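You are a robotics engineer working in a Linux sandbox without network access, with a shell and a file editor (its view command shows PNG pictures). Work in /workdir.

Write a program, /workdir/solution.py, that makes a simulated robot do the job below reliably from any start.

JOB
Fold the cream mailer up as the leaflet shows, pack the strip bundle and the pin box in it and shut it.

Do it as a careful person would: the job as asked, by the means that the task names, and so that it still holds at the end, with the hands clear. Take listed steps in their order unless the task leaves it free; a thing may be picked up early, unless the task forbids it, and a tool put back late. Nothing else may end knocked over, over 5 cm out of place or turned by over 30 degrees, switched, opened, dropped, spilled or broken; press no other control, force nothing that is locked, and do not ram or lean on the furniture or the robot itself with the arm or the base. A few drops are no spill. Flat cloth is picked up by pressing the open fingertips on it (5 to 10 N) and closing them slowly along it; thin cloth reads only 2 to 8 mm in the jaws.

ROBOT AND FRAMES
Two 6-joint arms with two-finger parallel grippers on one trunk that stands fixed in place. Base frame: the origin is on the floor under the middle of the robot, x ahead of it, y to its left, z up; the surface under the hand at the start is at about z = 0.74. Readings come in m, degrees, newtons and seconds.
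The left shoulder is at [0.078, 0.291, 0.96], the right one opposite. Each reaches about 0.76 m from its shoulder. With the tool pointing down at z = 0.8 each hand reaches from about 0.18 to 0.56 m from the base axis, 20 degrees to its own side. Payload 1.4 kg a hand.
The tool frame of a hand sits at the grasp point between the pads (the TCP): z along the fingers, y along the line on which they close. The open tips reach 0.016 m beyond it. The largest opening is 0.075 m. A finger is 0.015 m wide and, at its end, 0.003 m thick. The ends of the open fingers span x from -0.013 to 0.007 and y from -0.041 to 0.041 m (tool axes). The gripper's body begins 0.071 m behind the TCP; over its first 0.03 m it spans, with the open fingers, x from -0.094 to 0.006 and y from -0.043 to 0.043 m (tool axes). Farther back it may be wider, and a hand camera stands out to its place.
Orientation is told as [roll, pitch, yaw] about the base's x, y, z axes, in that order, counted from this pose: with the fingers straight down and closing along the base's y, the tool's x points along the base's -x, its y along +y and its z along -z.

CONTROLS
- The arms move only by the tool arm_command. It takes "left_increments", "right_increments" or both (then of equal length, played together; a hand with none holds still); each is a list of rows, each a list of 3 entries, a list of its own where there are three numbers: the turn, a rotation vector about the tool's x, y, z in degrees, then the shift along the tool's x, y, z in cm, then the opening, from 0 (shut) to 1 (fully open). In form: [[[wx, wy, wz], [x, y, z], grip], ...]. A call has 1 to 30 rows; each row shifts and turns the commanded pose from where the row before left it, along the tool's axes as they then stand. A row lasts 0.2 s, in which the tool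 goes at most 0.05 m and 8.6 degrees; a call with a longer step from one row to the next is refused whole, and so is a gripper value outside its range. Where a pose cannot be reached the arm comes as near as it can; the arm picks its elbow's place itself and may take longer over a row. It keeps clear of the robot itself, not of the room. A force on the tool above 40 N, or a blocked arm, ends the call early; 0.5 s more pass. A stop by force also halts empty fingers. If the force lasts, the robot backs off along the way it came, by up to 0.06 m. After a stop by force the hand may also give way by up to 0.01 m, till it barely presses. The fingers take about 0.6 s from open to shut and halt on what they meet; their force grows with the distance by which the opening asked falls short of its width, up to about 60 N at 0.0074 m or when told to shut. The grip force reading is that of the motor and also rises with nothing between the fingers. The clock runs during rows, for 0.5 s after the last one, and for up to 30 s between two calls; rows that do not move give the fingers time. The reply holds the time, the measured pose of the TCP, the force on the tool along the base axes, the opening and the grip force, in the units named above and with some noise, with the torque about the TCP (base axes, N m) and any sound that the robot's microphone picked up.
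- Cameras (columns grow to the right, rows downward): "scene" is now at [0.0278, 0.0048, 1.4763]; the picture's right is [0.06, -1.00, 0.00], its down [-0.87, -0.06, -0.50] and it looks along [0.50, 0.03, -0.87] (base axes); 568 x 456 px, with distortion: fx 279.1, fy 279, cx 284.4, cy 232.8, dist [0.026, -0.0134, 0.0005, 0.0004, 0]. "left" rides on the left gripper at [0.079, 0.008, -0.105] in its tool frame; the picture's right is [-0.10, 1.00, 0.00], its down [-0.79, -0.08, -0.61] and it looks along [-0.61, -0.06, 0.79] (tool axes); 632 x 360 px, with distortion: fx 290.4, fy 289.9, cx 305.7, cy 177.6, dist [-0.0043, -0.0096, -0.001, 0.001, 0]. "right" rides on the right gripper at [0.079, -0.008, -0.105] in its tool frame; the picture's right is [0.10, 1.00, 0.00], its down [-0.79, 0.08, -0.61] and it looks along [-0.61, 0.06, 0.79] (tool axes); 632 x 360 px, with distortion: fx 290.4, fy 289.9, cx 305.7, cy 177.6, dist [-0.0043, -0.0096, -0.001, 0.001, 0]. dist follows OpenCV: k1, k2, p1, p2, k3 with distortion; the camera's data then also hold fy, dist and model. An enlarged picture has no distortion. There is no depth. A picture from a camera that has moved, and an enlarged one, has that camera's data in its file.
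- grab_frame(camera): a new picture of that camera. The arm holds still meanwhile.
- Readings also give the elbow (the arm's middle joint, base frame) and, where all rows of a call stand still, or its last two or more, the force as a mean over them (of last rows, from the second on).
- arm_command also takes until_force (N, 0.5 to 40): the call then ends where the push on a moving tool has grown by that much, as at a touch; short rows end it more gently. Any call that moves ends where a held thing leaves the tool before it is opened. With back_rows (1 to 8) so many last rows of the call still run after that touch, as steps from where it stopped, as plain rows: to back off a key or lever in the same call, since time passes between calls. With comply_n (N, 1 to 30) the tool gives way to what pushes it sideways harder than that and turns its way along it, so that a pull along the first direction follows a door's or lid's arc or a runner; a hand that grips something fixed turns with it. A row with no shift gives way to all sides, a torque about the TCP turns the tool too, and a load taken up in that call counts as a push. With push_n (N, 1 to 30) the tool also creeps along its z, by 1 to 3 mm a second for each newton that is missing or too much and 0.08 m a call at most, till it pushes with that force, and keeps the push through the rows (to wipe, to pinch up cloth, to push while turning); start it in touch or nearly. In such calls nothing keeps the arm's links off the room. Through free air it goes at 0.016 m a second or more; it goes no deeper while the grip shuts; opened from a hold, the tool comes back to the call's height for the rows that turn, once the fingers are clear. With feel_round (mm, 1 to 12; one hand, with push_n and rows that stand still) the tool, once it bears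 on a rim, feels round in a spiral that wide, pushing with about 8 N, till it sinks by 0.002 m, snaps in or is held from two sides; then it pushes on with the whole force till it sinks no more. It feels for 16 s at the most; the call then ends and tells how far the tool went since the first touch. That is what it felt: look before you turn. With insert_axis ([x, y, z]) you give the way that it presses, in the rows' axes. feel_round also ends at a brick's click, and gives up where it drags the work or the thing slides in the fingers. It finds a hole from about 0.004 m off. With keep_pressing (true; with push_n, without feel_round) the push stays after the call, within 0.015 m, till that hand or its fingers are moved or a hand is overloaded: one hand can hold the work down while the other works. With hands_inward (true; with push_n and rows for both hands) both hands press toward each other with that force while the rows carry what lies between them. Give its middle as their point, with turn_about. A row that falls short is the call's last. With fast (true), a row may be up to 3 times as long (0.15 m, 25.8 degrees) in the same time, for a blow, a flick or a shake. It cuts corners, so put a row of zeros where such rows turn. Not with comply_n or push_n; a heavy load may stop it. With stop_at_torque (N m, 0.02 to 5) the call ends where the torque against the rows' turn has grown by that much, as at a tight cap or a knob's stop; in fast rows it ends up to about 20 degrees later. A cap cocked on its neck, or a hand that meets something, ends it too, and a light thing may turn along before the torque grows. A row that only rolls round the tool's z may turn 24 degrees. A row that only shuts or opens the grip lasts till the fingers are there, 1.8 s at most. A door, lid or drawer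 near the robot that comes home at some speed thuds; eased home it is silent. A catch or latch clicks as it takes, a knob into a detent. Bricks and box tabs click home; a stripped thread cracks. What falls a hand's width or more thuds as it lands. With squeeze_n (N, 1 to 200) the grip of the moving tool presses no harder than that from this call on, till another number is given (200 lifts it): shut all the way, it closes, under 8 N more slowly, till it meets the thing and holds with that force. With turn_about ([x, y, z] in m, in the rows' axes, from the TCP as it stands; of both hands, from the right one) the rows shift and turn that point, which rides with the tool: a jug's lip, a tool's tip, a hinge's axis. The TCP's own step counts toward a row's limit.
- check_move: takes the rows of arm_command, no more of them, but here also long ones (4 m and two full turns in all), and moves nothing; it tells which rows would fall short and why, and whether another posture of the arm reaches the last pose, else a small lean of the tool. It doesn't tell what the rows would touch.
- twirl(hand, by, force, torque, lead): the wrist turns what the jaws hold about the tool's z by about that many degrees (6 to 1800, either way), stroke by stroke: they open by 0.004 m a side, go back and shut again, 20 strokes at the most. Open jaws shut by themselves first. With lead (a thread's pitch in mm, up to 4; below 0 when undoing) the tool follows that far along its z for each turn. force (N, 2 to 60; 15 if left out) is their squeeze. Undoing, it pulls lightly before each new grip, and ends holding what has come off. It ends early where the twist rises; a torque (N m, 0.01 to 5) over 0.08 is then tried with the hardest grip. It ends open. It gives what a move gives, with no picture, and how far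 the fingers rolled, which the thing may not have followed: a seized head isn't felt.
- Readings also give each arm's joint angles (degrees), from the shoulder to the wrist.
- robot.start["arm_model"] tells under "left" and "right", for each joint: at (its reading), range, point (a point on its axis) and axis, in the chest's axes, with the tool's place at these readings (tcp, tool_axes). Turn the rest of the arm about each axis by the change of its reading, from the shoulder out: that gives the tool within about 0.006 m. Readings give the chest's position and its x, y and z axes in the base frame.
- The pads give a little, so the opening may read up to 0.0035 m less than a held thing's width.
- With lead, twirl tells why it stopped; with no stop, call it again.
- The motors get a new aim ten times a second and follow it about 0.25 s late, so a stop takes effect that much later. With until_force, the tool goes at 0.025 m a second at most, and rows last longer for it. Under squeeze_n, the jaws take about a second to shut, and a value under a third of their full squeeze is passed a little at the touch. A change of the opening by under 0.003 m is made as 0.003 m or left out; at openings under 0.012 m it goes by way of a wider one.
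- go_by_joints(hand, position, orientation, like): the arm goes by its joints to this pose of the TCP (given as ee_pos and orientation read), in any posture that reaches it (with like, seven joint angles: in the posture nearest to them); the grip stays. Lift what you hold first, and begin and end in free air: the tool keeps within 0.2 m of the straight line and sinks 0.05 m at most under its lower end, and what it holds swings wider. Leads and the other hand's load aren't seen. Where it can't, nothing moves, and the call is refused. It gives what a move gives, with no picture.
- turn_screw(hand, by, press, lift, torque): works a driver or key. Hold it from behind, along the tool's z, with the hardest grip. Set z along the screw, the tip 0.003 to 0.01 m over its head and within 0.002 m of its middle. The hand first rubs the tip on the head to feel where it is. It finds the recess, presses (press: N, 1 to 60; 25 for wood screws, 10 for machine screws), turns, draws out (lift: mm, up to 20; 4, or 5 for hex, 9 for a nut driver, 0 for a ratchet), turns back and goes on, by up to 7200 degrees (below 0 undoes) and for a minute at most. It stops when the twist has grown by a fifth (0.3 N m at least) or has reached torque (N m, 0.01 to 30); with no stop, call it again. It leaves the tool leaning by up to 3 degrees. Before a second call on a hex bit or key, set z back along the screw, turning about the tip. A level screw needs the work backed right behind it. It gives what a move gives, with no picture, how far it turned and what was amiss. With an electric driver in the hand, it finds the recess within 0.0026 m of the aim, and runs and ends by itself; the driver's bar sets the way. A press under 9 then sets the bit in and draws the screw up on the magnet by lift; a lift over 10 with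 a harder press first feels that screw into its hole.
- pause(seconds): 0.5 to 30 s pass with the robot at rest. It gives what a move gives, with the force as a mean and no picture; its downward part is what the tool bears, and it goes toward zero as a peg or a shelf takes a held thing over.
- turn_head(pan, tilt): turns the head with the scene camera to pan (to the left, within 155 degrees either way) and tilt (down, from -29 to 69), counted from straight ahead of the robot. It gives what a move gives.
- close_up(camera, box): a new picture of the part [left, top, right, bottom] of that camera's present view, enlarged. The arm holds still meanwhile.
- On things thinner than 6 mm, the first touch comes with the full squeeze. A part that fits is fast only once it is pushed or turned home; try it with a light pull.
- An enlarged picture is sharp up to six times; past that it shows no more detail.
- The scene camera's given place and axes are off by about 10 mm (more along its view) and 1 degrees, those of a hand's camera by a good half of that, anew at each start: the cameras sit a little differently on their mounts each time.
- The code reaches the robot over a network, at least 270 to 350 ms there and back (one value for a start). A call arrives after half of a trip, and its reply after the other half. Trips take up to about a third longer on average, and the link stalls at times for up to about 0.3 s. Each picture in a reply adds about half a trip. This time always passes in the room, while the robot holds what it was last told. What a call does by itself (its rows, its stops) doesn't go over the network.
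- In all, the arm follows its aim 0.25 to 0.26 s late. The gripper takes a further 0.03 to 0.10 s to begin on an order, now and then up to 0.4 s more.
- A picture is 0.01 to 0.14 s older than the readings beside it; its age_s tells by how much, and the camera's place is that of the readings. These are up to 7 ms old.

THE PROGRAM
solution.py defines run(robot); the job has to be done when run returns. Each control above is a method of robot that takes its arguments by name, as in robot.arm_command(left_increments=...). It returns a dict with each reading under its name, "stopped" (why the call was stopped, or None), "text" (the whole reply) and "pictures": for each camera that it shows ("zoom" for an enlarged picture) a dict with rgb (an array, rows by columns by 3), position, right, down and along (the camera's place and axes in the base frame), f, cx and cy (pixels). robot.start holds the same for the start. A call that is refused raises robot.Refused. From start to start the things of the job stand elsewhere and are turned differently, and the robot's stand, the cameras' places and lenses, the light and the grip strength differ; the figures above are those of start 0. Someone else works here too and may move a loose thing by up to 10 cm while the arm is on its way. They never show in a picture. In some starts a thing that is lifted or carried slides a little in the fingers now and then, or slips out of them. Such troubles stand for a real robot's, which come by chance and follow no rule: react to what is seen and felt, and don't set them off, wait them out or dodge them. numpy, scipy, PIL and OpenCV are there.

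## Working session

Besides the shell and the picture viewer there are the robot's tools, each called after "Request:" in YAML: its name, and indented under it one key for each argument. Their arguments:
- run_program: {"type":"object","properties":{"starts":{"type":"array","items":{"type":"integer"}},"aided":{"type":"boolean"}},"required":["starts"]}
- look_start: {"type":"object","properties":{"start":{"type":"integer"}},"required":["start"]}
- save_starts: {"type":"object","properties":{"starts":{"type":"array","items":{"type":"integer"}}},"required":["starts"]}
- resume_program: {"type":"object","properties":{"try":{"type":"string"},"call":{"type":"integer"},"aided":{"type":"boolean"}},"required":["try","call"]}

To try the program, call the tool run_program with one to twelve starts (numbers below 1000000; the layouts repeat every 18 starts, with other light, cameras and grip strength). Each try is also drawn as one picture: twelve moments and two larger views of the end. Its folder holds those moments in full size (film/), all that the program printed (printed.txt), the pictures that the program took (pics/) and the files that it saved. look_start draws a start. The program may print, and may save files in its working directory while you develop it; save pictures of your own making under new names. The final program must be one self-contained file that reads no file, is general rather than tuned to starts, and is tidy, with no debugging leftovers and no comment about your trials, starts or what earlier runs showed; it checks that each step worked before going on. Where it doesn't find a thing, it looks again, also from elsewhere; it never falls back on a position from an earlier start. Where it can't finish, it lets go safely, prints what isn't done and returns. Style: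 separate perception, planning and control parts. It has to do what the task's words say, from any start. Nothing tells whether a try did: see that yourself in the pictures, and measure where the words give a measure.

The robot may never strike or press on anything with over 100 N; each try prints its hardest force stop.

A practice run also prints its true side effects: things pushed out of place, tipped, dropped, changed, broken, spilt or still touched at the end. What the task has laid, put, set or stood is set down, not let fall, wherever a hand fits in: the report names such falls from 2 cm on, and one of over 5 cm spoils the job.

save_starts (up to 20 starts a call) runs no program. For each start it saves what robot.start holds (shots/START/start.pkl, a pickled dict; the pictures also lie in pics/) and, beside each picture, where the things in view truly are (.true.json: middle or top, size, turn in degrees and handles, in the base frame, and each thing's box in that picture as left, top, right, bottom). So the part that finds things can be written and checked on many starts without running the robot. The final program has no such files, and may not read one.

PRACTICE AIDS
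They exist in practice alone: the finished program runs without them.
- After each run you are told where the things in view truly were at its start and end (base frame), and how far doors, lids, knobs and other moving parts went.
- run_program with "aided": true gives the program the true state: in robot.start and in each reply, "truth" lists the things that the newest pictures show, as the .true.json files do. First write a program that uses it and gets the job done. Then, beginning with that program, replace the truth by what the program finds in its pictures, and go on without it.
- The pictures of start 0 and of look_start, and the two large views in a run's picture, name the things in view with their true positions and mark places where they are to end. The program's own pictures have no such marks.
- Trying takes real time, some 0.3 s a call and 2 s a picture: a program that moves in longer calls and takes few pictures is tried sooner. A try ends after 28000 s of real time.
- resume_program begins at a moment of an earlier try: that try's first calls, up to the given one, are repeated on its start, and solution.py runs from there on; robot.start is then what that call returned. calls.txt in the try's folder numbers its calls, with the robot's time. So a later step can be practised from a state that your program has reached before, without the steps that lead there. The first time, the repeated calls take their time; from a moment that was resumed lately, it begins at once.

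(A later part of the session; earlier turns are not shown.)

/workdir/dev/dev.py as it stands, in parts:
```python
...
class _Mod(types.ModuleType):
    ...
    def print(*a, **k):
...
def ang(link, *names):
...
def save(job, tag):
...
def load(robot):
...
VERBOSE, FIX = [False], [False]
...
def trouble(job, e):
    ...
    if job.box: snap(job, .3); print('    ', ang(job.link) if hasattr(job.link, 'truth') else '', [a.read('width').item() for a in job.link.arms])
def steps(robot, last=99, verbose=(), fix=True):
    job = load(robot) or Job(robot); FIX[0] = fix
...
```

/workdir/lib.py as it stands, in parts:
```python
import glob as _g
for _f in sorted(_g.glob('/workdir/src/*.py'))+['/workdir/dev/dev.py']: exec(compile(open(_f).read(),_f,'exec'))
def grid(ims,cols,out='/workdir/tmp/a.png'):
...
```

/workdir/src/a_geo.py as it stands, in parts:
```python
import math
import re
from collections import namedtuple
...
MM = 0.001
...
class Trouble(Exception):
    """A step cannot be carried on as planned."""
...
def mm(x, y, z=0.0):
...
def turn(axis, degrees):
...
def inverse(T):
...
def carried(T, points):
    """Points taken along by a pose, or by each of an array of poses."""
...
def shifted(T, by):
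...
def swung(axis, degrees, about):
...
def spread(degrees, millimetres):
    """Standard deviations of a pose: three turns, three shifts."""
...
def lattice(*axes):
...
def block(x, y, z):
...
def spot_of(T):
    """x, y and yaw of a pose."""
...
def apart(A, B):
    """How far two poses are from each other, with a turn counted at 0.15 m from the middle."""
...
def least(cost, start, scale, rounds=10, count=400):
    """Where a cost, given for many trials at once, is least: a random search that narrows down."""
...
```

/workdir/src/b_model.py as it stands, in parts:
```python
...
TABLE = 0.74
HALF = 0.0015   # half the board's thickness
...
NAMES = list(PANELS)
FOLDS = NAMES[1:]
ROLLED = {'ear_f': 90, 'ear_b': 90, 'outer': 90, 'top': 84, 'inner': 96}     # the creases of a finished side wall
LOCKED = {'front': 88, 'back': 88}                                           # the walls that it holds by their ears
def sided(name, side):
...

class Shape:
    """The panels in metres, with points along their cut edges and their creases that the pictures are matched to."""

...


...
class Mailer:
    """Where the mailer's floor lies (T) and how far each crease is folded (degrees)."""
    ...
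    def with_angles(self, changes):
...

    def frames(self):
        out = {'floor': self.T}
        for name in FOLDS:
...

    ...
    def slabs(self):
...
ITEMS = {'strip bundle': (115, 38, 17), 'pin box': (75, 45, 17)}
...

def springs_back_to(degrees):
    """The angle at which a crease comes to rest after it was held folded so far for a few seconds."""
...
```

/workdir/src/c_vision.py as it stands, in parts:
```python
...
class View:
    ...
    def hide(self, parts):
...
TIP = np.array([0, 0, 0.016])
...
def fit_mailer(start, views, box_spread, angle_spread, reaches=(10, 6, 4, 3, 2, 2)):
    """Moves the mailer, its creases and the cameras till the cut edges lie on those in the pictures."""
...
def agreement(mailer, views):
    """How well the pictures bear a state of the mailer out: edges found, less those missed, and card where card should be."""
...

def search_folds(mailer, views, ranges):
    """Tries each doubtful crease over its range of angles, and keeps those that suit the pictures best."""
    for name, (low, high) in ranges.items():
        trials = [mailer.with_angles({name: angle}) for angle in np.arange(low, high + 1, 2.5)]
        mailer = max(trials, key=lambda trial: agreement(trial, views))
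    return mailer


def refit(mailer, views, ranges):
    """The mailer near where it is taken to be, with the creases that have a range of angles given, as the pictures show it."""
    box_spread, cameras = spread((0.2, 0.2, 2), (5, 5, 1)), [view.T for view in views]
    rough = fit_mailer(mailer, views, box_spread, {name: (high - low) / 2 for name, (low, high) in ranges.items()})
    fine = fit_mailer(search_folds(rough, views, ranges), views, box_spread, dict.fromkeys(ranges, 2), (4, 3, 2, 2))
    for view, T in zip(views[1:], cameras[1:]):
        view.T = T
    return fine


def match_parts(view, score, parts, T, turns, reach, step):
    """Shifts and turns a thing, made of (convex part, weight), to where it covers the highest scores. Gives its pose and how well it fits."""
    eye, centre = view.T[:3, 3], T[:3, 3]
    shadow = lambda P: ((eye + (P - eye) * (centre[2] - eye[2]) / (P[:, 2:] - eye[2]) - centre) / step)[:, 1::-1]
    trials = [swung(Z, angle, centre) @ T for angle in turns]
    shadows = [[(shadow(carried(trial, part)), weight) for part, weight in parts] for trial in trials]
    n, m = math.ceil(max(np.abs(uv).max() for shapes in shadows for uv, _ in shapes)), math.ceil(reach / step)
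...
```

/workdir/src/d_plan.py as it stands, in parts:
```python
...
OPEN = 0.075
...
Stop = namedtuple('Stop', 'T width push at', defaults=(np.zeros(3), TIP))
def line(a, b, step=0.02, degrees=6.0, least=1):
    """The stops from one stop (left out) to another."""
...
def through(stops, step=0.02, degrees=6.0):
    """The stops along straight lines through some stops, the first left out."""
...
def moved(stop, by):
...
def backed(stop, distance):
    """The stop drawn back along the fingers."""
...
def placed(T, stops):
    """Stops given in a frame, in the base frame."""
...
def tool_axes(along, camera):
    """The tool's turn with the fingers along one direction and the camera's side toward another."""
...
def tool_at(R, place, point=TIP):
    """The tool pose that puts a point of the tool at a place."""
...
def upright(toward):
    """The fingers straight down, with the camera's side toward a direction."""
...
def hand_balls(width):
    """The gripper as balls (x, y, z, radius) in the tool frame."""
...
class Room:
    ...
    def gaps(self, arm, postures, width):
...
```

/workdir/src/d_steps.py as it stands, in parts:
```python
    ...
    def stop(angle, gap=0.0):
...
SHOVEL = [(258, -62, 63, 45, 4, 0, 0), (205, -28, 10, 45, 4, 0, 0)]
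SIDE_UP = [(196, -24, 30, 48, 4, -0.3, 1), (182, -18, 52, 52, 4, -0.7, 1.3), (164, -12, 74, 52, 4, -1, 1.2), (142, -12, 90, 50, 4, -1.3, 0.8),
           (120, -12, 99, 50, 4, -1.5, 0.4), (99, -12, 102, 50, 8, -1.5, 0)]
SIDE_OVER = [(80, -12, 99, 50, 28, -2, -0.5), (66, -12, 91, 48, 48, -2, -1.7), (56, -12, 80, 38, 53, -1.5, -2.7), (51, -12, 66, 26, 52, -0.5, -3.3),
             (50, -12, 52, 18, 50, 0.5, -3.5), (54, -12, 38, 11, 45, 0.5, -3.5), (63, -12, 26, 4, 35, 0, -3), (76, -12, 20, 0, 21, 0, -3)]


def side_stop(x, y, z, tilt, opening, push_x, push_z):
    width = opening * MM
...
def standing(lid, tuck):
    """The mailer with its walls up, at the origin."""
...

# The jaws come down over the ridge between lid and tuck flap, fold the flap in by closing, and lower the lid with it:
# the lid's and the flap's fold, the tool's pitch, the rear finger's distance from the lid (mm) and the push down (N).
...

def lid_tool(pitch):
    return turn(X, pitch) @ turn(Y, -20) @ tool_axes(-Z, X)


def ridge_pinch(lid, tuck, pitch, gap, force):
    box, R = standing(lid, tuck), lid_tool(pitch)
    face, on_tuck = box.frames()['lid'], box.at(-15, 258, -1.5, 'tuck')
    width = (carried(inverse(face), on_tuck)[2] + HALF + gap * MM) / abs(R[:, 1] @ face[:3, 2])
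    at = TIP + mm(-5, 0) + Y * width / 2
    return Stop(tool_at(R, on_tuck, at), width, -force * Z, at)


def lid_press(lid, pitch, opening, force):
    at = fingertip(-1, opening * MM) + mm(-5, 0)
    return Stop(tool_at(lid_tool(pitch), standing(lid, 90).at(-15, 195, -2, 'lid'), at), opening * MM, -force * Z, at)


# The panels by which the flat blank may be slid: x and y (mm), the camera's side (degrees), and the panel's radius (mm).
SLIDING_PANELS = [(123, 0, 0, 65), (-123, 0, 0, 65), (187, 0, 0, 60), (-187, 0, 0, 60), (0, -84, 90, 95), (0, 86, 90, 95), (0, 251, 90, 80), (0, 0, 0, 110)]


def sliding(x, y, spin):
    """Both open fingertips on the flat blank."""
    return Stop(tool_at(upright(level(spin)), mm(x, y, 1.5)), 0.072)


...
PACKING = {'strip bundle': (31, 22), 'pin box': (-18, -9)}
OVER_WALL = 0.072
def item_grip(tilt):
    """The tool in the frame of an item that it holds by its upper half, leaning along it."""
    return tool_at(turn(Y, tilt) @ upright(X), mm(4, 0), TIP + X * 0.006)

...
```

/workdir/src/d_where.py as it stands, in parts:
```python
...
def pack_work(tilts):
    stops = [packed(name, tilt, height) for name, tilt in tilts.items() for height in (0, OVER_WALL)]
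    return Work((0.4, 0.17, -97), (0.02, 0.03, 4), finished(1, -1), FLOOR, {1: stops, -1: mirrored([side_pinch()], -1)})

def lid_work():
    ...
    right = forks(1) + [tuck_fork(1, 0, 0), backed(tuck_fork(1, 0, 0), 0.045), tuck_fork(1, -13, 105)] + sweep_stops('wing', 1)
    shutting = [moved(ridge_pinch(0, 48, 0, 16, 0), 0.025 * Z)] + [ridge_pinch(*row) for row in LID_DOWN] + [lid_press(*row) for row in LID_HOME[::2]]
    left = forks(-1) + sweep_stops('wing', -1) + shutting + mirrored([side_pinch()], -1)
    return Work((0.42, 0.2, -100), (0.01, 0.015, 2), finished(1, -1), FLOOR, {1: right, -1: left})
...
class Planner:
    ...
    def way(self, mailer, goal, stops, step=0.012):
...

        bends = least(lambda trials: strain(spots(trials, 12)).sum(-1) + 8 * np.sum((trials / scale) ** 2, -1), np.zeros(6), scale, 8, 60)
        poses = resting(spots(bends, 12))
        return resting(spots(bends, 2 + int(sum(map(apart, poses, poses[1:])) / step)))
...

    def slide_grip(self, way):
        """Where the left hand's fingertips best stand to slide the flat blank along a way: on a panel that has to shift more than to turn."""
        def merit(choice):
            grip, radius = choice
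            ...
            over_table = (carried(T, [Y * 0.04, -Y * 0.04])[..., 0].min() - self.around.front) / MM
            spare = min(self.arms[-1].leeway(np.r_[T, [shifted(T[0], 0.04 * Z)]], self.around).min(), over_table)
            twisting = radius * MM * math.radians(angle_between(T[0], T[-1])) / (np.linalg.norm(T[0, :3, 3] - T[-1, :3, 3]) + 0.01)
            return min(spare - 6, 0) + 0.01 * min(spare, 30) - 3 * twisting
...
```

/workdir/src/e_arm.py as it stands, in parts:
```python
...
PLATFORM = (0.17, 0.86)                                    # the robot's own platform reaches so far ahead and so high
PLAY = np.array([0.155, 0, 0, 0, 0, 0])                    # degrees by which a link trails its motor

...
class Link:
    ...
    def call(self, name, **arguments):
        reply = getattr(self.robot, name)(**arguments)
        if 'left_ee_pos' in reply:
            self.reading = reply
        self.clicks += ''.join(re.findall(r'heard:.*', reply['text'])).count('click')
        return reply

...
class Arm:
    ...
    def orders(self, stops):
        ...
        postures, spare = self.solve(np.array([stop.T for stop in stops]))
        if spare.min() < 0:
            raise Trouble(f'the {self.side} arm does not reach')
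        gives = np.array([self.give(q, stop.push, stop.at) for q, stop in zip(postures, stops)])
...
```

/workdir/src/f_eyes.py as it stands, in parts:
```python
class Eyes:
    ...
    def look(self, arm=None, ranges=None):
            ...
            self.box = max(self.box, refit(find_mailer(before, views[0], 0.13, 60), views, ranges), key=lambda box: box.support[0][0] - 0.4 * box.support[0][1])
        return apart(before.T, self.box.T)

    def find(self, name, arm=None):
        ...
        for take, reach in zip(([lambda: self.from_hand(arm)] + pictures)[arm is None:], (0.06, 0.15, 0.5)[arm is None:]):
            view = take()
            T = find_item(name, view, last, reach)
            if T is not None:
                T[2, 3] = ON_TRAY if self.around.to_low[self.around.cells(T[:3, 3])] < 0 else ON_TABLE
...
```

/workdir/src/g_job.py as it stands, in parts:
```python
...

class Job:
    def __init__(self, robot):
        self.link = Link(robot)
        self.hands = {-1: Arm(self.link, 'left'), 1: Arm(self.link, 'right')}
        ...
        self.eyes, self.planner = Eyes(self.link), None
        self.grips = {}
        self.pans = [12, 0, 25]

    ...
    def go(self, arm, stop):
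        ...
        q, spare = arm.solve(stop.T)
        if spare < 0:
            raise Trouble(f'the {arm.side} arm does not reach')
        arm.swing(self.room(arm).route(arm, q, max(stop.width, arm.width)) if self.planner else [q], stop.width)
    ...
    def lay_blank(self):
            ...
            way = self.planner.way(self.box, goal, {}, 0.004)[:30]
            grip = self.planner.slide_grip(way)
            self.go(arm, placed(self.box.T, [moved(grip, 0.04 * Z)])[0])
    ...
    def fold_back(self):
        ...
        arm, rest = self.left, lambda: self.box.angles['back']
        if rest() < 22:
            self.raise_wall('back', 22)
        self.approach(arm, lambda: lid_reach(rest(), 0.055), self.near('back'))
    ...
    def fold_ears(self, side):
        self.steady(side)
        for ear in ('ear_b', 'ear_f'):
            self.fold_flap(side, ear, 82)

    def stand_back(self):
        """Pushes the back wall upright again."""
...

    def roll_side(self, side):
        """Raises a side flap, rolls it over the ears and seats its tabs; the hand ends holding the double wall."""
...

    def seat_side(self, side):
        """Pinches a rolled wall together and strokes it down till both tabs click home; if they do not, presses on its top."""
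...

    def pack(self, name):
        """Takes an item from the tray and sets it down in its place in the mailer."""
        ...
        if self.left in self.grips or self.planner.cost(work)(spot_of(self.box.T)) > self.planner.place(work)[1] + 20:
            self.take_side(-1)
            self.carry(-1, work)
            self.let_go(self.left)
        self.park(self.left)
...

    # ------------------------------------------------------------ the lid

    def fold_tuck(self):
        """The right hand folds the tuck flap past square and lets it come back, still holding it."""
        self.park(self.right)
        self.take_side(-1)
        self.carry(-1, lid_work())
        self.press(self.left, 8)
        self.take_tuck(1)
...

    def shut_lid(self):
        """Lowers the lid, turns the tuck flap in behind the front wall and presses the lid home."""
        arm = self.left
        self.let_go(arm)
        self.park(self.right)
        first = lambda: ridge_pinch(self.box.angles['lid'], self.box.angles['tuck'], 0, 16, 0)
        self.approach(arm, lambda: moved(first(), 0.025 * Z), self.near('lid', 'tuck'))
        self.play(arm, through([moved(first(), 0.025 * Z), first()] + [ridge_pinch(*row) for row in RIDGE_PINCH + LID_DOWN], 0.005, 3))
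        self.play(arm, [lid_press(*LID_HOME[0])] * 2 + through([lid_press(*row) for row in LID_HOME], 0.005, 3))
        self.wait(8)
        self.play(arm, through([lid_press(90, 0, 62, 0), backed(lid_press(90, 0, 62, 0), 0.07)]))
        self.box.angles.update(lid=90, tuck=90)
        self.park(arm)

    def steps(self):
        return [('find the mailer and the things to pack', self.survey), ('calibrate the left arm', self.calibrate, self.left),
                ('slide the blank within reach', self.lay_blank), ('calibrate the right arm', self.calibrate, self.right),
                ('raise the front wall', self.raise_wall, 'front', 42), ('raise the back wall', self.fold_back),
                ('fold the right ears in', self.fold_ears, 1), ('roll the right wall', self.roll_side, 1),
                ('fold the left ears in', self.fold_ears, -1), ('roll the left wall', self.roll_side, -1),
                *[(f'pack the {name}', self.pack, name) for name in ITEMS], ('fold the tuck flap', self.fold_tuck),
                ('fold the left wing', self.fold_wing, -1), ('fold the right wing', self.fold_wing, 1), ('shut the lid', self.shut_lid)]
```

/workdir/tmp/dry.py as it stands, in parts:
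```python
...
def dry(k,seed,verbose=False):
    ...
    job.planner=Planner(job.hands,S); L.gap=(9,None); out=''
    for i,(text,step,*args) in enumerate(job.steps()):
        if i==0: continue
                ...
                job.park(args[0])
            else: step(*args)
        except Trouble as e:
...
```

View /workdir/tmp/a.png

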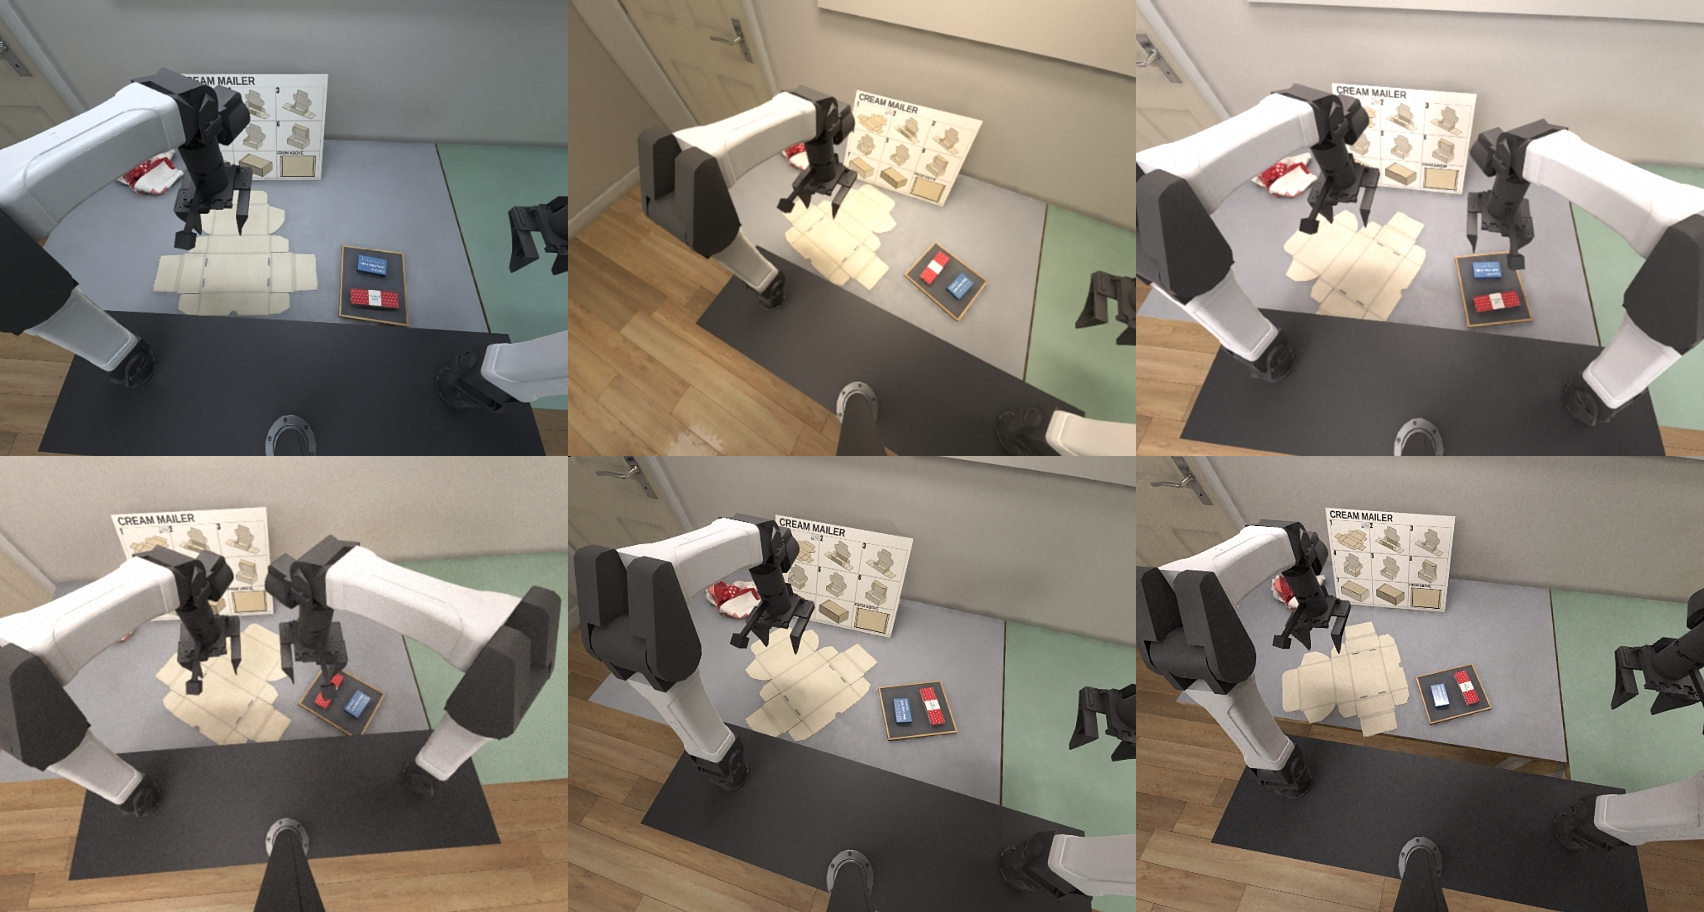

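```bash
cd /workdir && rm -rf src_v9 && cp -r src src_v9
cat > tmp/e.py <<'EOF'
from sub import *
# model
sub('src/b_model.py','''    def frames(self):
        out = {'floor': self.T}''','''    def loose(self):
        """The creases that no finished side wall holds."""
        held = [sided(name, side) for side in (1, -1) if self.angles[sided('inner', side)] == ROLLED['inner'] for name in ROLLED]
        return [name for name in FOLDS if name not in held and not (held and name in LOCKED)]

    def frames(self):
        out = {'floor': self.T}''')
sub('src/b_model.py',"'top': 84, 'inner': 96}","'top': 81, 'inner': 99}")
sub('src/b_model.py','''def springs_back_to(degrees):''','''def lies_packed(mailer, name, T):
    """Whether an item lies on the mailer's floor and leaves room for the wings and the tuck flap."""
    length, width, _ = np.array(ITEMS[name]) / 2
    x, y, _ = carried(inverse(mailer.T) @ T, block((-length, length), (-width, width), (0,))).T / MM
    return np.abs(x).max() < 80 and y.min() > -53 and y.max() < 64


def springs_back_to(degrees):''')
# vision
cut('src/c_vision.py','def search_folds(','def match_parts(','''def search_folds(mailer, views, ranges):
    """Tries each doubtful crease over its range of angles, and keeps those that suit the pictures best.

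    A side flap is tried straight and bent, as it rests after it was rolled part of the way or all of it."""
    for name, (low, high) in ranges.items():
        bends = [{'top' + name[-1]: top, 'inner' + name[-1]: inner} for top, inner in ((2, 2), (25, 25), (48, 62), (78, 101))]
        trials = [mailer.with_angles({name: angle, **bend}) for angle in np.arange(low, high + 1, 2.5) for bend in (bends if 'outer' in name else [{}])]
        mailer = max(trials, key=lambda trial: agreement(trial, views) - 0.05 * abs(trial.angles[name] - mailer.angles[name]))
    return mailer


def refit(mailer, views, ranges):
    """The mailer near where it is taken to be, with the creases that have a range of angles given, as the pictures show it."""
    box_spread, cameras, loose = spread((0.2, 0.2, 2), (5, 5, 1)), [view.T for view in views], dict.fromkeys(mailer.loose(), 1.5)
    ranges = {name: ends for name, ends in ranges.items() if name in loose}
    rough = fit_mailer(mailer, views, box_spread, {**loose, **{name: (high - low) / 2 for name, (low, high) in ranges.items()}})
    fine = fit_mailer(search_folds(rough, views, ranges), views, box_spread, loose, (4, 3, 2, 2))
    fine.angles.update({name: angle for name, angle in mailer.angles.items() if name not in loose})
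    for view, T in zip(views[1:], cameras[1:]):
        view.T = T
    return fine


''')
sub('src/f_eyes.py','''            view = take()
''','''            view = take()
            view.hide([slab for panel, slab in zip(NAMES, self.box.slabs()) if panel in ('front', 'outer+', 'outer-')])
''')
sub('src/f_eyes.py','''        return apart(before.T, self.box.T)
''','''        if self.box.support[0][0] < 0.35 * self.box.support[0][1]:
            self.box = before
            raise Trouble('the mailer is not to be made out')
        return apart(before.T, self.box.T)
''')
# planner
sub('src/d_where.py','''        bends = least(lambda trials: strain(spots(trials, 12)).sum(-1) + 8 * np.sum((trials / scale) ** 2, -1), np.zeros(6), scale, 8, 60)
''','''        def cost(trials):
            along = spots(trials, 16)
            strains, lengths = strain(along), np.linalg.norm(np.diff(along, axis=-2) * (1, 1, 0.0026), axis=-1)
            return np.sum((strains[..., 1:] + strains[..., :-1] + 60) * lengths, -1) + 0.3 * np.sum((trials / scale) ** 2, -1)

        bends = least(cost, np.zeros(6), scale, 8, 60)
''')
sub('src/d_where.py','for height in (0, OVER_WALL)]\n    return Work((0.4, 0.17, -97)','for height in (0, OVER_WALL + 0.02)]\n    return Work((0.385, 0.145, -98)')
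sub('src/d_where.py','''    def slide_grip(self, way):
        """Where the left hand's fingertips best stand to slide the flat blank along a way: on a panel that has to shift more than to turn."""
''','''    def slide_grip(self, mailer, way):
        """Where the left hand's fingertips best stand to slide the blank along a way: on a flat panel that has to shift more than to turn."""
        cloud, hand = Mailer(np.eye(4), mailer.angles).cloud(), hand_balls(OPEN)
        raised = cKDTree(np.r_[cloud[cloud[:, 2] > 0.012], [Z]])

''')
sub('src/d_where.py','''.min(), over_table)
''','''.min(), over_table,
                        (raised.query(carried(grip.T, hand[:, :3]))[0] - hand[:, 3]).min() / MM)
''')
sub('src/d_where.py','''    shutting = [moved(ridge_pinch(0, 48, 0, 16, 0), 0.025 * Z)] + [ridge_pinch(*row) for row in LID_DOWN] + [lid_press(*row) for row in LID_HOME[::2]]
''','''    shutting = lid_down(0, 48)[::2] + [lid_press(*row) for row in LID_HOME[::2]]
''')
cut('src/d_steps.py',"# The jaws come down over the ridge","def lid_press(",'''def lid_tool(pitch):
    return turn(X, pitch) @ turn(Y, -20) @ tool_axes(-Z, X)


def ridge_pinch(lid, tuck, gap, force):
    """The jaws over the ridge between lid and tuck flap: one fingertip on the flap, the other finger a gap (mm) behind the lid."""
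    box, R = standing(lid, tuck), lid_tool(np.interp(lid, (10, 69), (0, 44)))
    face, on_tuck = box.frames()['lid'], box.at(-15, 258, -1.5, 'tuck')
    width = (carried(inverse(face), on_tuck)[2] + HALF + gap * MM) / abs(R[:, 1] @ face[:3, 2])
    at = TIP + mm(-5, 0) + Y * width / 2
    return Stop(tool_at(R, on_tuck, at), width, -force * Z, at)


def lid_down(lid, tuck):
    """The jaws come down over that ridge, fold the tuck flap far in by closing, and lower the lid with it."""
    first = ridge_pinch(lid, tuck, 16, 0)
    folding = [ridge_pinch(lid + more, max(tuck, fold), gap, force) for more, fold, gap, force in ((2, 70, 12, 2), (5, 90, 6, 4), (8, 108, 0, 5))]
    return [backed(first, 0.025), first] + folding + [ridge_pinch(low, 122, 0, force) for low, force in np.linspace((min(lid + 10, 69), 5), (69, 3), 5)]


# Then the rear fingertip alone presses the lid home: its fold, the tool's pitch, the opening (mm) and the push down (N).
LID_HOME = [(69, 40, 44, 2), (70, 25, 50, 2), (72, 10, 54, 2), (80, 5, 62, 3), (90, 0, 62, 5), (90, 0, 62, 9)]


''')
sub('src/d_steps.py',"mm(4, 0), TIP + X * 0.006)","mm(4, 0, -3), TIP + X * 0.006)")
sub('src/d_steps.py','holds by its upper half, leaning','holds, leaning')
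sub('src/d_steps.py','''def side_stop(''','''# Where a flap that was rolled before has sprung back, the open jaws come astride it and push it upright.
SIDE_AGAIN = [(130, -12, 122, 45, 68, 0, 0), (100, -12, 88, 45, 68, 0, 0), (72, -12, 90, 48, 58, -2, 0)] + SIDE_OVER[2:]


def side_stop(''')
sub('src/d_steps.py',"(76, -12, 20, 0, 21, 0, -3)]\n\n\n","(76, -12, 20, 0, 21, 0, -3)]\n")
sub('src/e_arm.py',"        if spare.min() < 0:\n","        if spare.min() < -LEEWAY:\n")
sub('src/e_arm.py',"PLAY = np.array","LEEWAY = 6                                                 # mm or degrees by which a stop may lie out of reach\nPLAY = np.array")
sub('src/g_job.py',"        if spare < 0:\n","        if spare < -LEEWAY:\n")
sub('src/g_job.py',"slide_grip(way)","slide_grip(self.box, way)")
cut('src/g_job.py',"    def roll_side(self, side):","    def seat_side(",'''    def shovel(self, side):
        """The holding hand tips the mailer, and the other gets under the side flap and lifts it."""
        arm, holder = self.hands[side], self.hands[-side]
        self.approach(arm, lambda: course(SHOVEL, side)[0])
        held = inverse(self.box.T) @ holder.last.T
        tipped = lambda angle: Stop(swung(-side * Y, angle, mm(-93 * side, 0)) @ held, 0.0)
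        self.play(holder, [tipped(angle) for angle in (0, 0, 2, 4, 6, 8)])
        self.play(arm, through(course(SHOVEL, side), 0.01))
        self.together({arm: placed(self.box.T, course(SIDE_UP[:2], side)), holder: placed(self.box.T, [tipped(6), tipped(0)])})
        if side > 0:
            self.box.T = self.planner.place(roll_work())[0]
        self.together({arm: placed(self.box.T, course(SIDE_UP[2:3], side)), holder: placed(self.box.T, [tipped(0)])})
        self.press(holder, 8)

    def roll_side(self, side):
        """Raises a side flap, rolls it over the ears and seats its tabs; the hand ends holding the double wall."""
        arm, fold = self.hands[side], lambda name: self.box.angles[sided(name, side)]
        if fold('inner') > 85 and fold('outer') > 80:
            self.take_side(side)
            return self.seat_side(side)
        if self.hands[-side] not in self.grips:
            self.fold_ears(side)
        if side > 0:
            self.stand_back()
        if fold('top') + fold('inner') > 80:
            self.carry(-side, roll_work() if side > 0 else ear_work(side))
            self.approach(arm, lambda: course(SIDE_AGAIN, side)[0])
            self.play(arm, through(course(SIDE_AGAIN, side), 0.008, 4))
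        else:
            self.shovel(side)
            self.play(arm, through(course(SIDE_UP[2:] + SIDE_OVER, side), 0.008, 4))
        self.seat_side(side)

''')
sub('src/g_job.py','''        for ear in ('ear_b', 'ear_f'):
            self.fold_flap(side, ear, 82)
''','''        for ear in ('ear_b', 'ear_f'):
            if self.box.angles[sided(ear, side)] < 82:
                self.fold_flap(side, ear, 82)
''')
sub('src/g_job.py','''        if rest() < 22:
''','''        if rest() > 78:
            return
        if rest() < 22:
''')
cut('src/g_job.py',"    def pack(self, name):","    # ------------------------------------------------------------ the lid",'''    def make_room(self, name):
        """Sees to it that the mailer stands where the right hand reaches into it with the items still to pack."""
        self.let_go(self.right)
        self.park(self.right)
        self.eyes.find(name)
        work = pack_work({other: self.planner.pick(self.eyes.items[other])[1] for other in list(ITEMS)[list(ITEMS).index(name):]})
        if self.left in self.grips or self.planner.cost(work)(spot_of(self.box.T)) > self.planner.place(work)[1] + 20:
            self.take_side(-1)
            self.carry(-1, work)
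            self.let_go(self.left)
        self.park(self.left)

    def pick_up(self, name):
        """Takes an item and lifts it a little. Gives the tool's tilt along it."""
        arm, eyes, (length, width, _) = self.right, self.eyes, np.array(ITEMS[name]) * MM
        for _ in range(4):
            item, tilt = self.planner.pick(eyes.items[name])
            self.go(arm, Stop(shifted(item @ item_grip(tilt), 0.06 * Z), OPEN))
            if apart(eyes.items[name], eyes.find(name, arm)) < 0.015:
                break
        else:
            raise Trouble(f'the {name} does not stay put')
        item = min((eyes.items[name] @ pose(turn(Z, end), 0) for end in (0, 180)), key=lambda T: apart(T, item))
        self.picked = grip = Stop(item @ item_grip(tilt), width + 0.022)
        arm.follow(through([arm.last, moved(grip, 0.04 * Z), grip], 0.01) + [grip._replace(width=width + 0.008)] * 2)
        arm.follow([grip._replace(width=0.0)] * 6, squeeze_n=18)
        self.gripped(arm, name)
        arm.load = np.c_[carried(inverse(item_grip(tilt)), lattice(np.linspace(-0.4, 0.4, 4) * length, (-0.012, 0.012), (0,)).reshape(-1, 3)), np.full(8, 0.012)]
        arm.follow(line(arm.last, moved(arm.last, 0.035 * Z), 0.01))
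        self.gripped(arm, name)
        return tilt

    def release(self, arm):
        """Opens the jaws a little on an item that has been set down, and lifts the hand off it."""
        width = ITEMS[self.grips.pop(arm)][1] * MM
        opened = [Stop(arm.last.T, width + more) for more in (0.002, 0.007, 0.007, 0.007)]
        arm.load = arm.load[:0]
        arm.follow(opened + line(opened[-1], moved(opened[-1], 0.08 * Z), 0.01), squeeze_n=200)

    def pack(self, name):
        """Takes an item from the tray and sets it down in its place in the mailer."""
        arm = self.right
        self.make_room(name)
        tilt = self.pick_up(name)
        over = packed(name, tilt, OVER_WALL)
        beside = moved(over, mm(170, -20, 5))
        self.go(arm, placed(self.box.T, [beside])[0])
        self.eyes.look()
        self.gripped(arm, name)
        self.play(arm, through([beside, over], 0.015) + through([over, packed(name, tilt)], 0.008) + [packed(name, tilt, push=-2 * Z)] * 2)
        self.eyes.items[name] = self.box.T @ pose(np.eye(3), mm(0, PACKING[name][0], 10))
        self.gripped(arm, name)
        self.release(arm)
        self.park(arm)
        self.eyes.look()
        if not lies_packed(self.box, name, self.eyes.find(name)):
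            raise Trouble(f'the {name} does not lie in the mailer')

''')
sub('src/g_job.py','''        self.park(self.right)
        self.take_side(-1)
        self.carry(-1, lid_work())
''','''        self.take_side(-1)
        self.carry(-1, lid_work())
''')
cut('src/g_job.py',"    def shut_lid(self):","",'''    def shut_lid(self):
        """Lowers the lid, turns the tuck flap in behind the front wall and presses the lid home."""
        arm, fold = self.left, lambda name: self.box.angles[name]
        self.let_go(arm)
        self.park(self.right)
        if fold('lid') < 70:
            self.approach(arm, lambda: lid_down(fold('lid'), fold('tuck'))[0], self.near('lid', 'tuck'))
            self.play(arm, through(lid_down(fold('lid'), fold('tuck')), 0.005, 3))
            pressing = [lid_press(*row) for row in LID_HOME]
        else:
            pressing = [backed(lid_press(70, 0, 62, 0), 0.02), lid_press(*LID_HOME[-1])]
            self.approach(arm, lambda: pressing[0])
        self.play(arm, pressing[:1] * 2 + through(pressing, 0.005, 3) + pressing[-1:] * 3)
        self.wait(8)
        self.play(arm, through([lid_press(90, 0, 62, 0), backed(lid_press(90, 0, 62, 0), 0.07)]))
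        self.box.angles.update(lid=90, tuck=90)
        self.park(arm)
        self.eyes.look(None, spans('lid', 'tuck'))
        if fold('lid') < 86 or fold('tuck') < 75:
            raise Trouble('the lid does not stay shut')

    # ------------------------------------------------------------ the whole job

    def withdraw(self, arm):
        """Takes a hand off whatever it holds or touches; an item is put back where it was taken."""
        what = self.grips.get(arm)
        if what in ITEMS and arm.read('width') > GRIP_WIDTHS[what][0]:
            down = self.picked._replace(width=0.0)
            arm.follow(line(arm.last, moved(arm.last, Z * max(0, TABLE + 0.09 - arm.last.T[2, 3])), 0.01))
            self.go(arm, moved(down, 0.035 * Z))
            arm.follow(line(arm.last, down, 0.008))
            return self.release(arm)
        arm.load = arm.load[:0]
        width = min(OPEN, float(arm.read('width')) + 0.02) if self.grips.pop(arm, None) else arm.width
        here = Stop(arm.last.T, width)
        stops = [here] * 3 + line(here, backed(here, 0.06), 0.01) * bool(self.box and self.room(arm).gaps(arm, arm.wanted, width)[0] < 0.015)
        arm.follow(list(itertools.takewhile(lambda stop: arm.solve(stop.T)[1] > -LEEWAY, stops)) or [here], squeeze_n=200)

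    def clear(self):
        for action in (self.withdraw, self.park):
            for arm in sorted(self.hands.values(), key=lambda arm: arm in self.grips):
                try:
                    action(arm)
                except Trouble as trouble:
                    print(f'while clearing the {arm.side} hand: {trouble}')

    def attempt(self, step):
        """Does a step; where it fails, clears the hands, looks afresh and tries again. Tells whether it was done."""
        for tried in range(5):
            try:
                if tried and self.planner:
                    self.eyes.look(None, spans(*step.creases))
                step.action()
                return True
            except Trouble as trouble:
                print(f'{step.text}: {trouble}')
                self.clear()
        return False

    def steps(self):
        step = lambda text, creases, method, *arguments: Step(text, creases, functools.partial(method, *arguments))
        ears = lambda side: ['front', 'back', sided('ear_b', side), sided('ear_f', side)]
        return [step('find the mailer and the things to pack', [], self.survey),
                step('calibrate the left arm', [], self.calibrate, self.left),
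                step('slide the blank within reach', [], self.lay_blank),
                step('calibrate the right arm', [], self.calibrate, self.right),
                step('raise the front wall', ['front'], self.raise_wall, 'front', 42),
                step('raise the back wall', ['back', 'lid'], self.fold_back),
                step('fold the right ears in', ears(1), self.fold_ears, 1),
                step('roll the right wall', ['outer+'] + ears(1), self.roll_side, 1),
                step('fold the left ears in', ears(-1), self.fold_ears, -1),
                step('roll the left wall', ['outer-'] + ears(-1), self.roll_side, -1),
                *[step(f'pack the {name}', [], self.pack, name) for name in ITEMS],
                step('fold the tuck flap', ['lid', 'tuck'], self.fold_tuck),
                step('fold the left wing', ['lid', 'tuck', 'wing-'], self.fold_wing, -1),
                step('fold the right wing', ['lid', 'tuck', 'wing+'], self.fold_wing, 1),
                step('shut the lid', ['lid', 'tuck'], self.shut_lid)]


def run(robot):
    job = Job(robot)
    undone = list(itertools.dropwhile(job.attempt, job.steps()))
    print('Not done: ' + '; '.join(step.text for step in undone) if undone else 'The mailer is folded, packed and shut.')
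''')
sub('src/g_job.py','''

class Job:''','''
# A step of the job: what it is for, the creases that it may leave at any angle, and how it is done.
Step = namedtuple('Step', 'text creases action')


class Job:''')
sub('src/g_job.py',"self.grips = {}\n","self.grips, self.picked = {}, None\n")
sub('src/a_geo.py',"import math\n","import functools\nimport itertools\nimport math\n")
sub('src/b_model.py','''class Shape:''','''def spans(*names):
    """All the angles that some creases can have."""
    ends = {'front': (0, 95), 'back': (0, 100), 'lid': (-15, 95), 'tuck': (0, 120), 'ear_f': (-30, 130), 'ear_b': (-30, 130), 'outer': (0, 90), 'wing': (0, 115)}
    return {name: ends[name.rstrip('+-')] for name in names}


class Shape:''')
sub('src/e_arm.py','''        reply = getattr(self.robot, name)(**arguments)
''','''        try:
            reply = getattr(self.robot, name)(**arguments)
        except self.robot.Refused as refusal:
            raise Trouble(f'{name} was refused: {refusal}') from refusal
''')
cut('dev/dev.py','def steps(robot','','''_clear = Job.clear
def _cleared(self):
    e = sys.exc_info()[1]
    if e: trouble(self, e)
    _clear(self)
Job.clear = _cleared
def steps(robot, last=99, verbose=(), fix=False, retry=True):
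    job = load(robot) or Job(robot); FIX[0] = fix
    for k, step in list(enumerate(job.steps()))[getattr(job, 'next', 0):last + 1]:
        print(f'--- {k} {step.text}  t={job.link.reading["time_s"]:.0f}'); VERBOSE[0] = k in verbose
        if retry:
            if not job.attempt(step): print('GAVE UP'); return job
        else:
            try: step.action()
            except Trouble as e: trouble(job, e); return job
        job.next = k + 1; save(job, k)
    print('END', ang(job.link) if hasattr(job.link, 'truth') else '', job.link.reading['time_s'])
    return job
''')
sub('tmp/dry.py',"for i,(text,step,*args) in enumerate(job.steps()):","for i,(text,_,step) in enumerate(job.steps()):\n        args=step.args")
sub('tmp/dry.py',"else: step(*args)","else: step()")
EOF
python3 tmp/e.py; python3 tmp/dry.py 'range(0,18,2)' '[0]' > tmp/o1 & python3 tmp/dry.py 'range(1,18,2)' '[0]'; wait; cat tmp/o1
```

```text
1 0 ok calls 158 t 688 | gap -15 lay_blank/go/[0.61 0.42 0.91 0.02]49 8s
3 0 ok calls 145 t 616 | gap 1 fold_flap/play/[0.58 0.4  0.82 0.02]30 7s
5 0 ok calls 142 t 594 | gap -20 fold_flap/play/[0.55 0.46 0.87 0.04]52 7s
7 0 ok calls 152 t 654 | gap -13 lay_blank/stand 7s
9 0 ok calls 145 t 620 | gap -3 fold_flap/play/[0.57 0.4  0.82 0.02]30 7s
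11 0 ok calls 143 t 600 | gap 19 shut_lid/play/stand 7s
13 0 ok calls 142 t 595 | gap -25 approach/go/stand 7s
15 0 ok calls 159 t 695 | gap -49 approach/go/[0.51 0.44 0.91 0.04]52 7s
17 0 ok calls 149 t 626 | gap -18 raise_wall/play/[0.43 0.09 0.76 0.01]25 7s
0 0 FAIL 2 the blank does not slide lay_blank:166 [0.36 0.27 3.6 ] | gap -20 lay_blank/stand 4s
2 0 ok calls 148 t 628 | gap -27 lay_blank/stand 8s
4 0 FAIL 2 the blank does not slide lay_blank:166 [  0.31   0.19 -53.52] | gap -34 lay_blank/[ 0.34 -0.02  0.76  0.01]17 4s
6 0 ok calls 161 t 695 | gap -22 lay_blank/stand 8s
8 0 ok calls 151 t 650 | gap -11 lay_blank/stand 8s
10 0 ok calls 151 t 651 | gap -37 <lambda>/play/stand 8s
12 0 ok calls 149 t 624 | gap -15 lay_blank/[0.54 0.41 0.9  0.04]52 7s
14 0 ok calls 149 t 631 | gap -4 lay_blank/[0.56 0.41 0.95 0.04]52 7s
16 0 ok calls 145 t 613 | gap -49 approach/go/[0.51 0.47 0.91 0.04]52 7s
```

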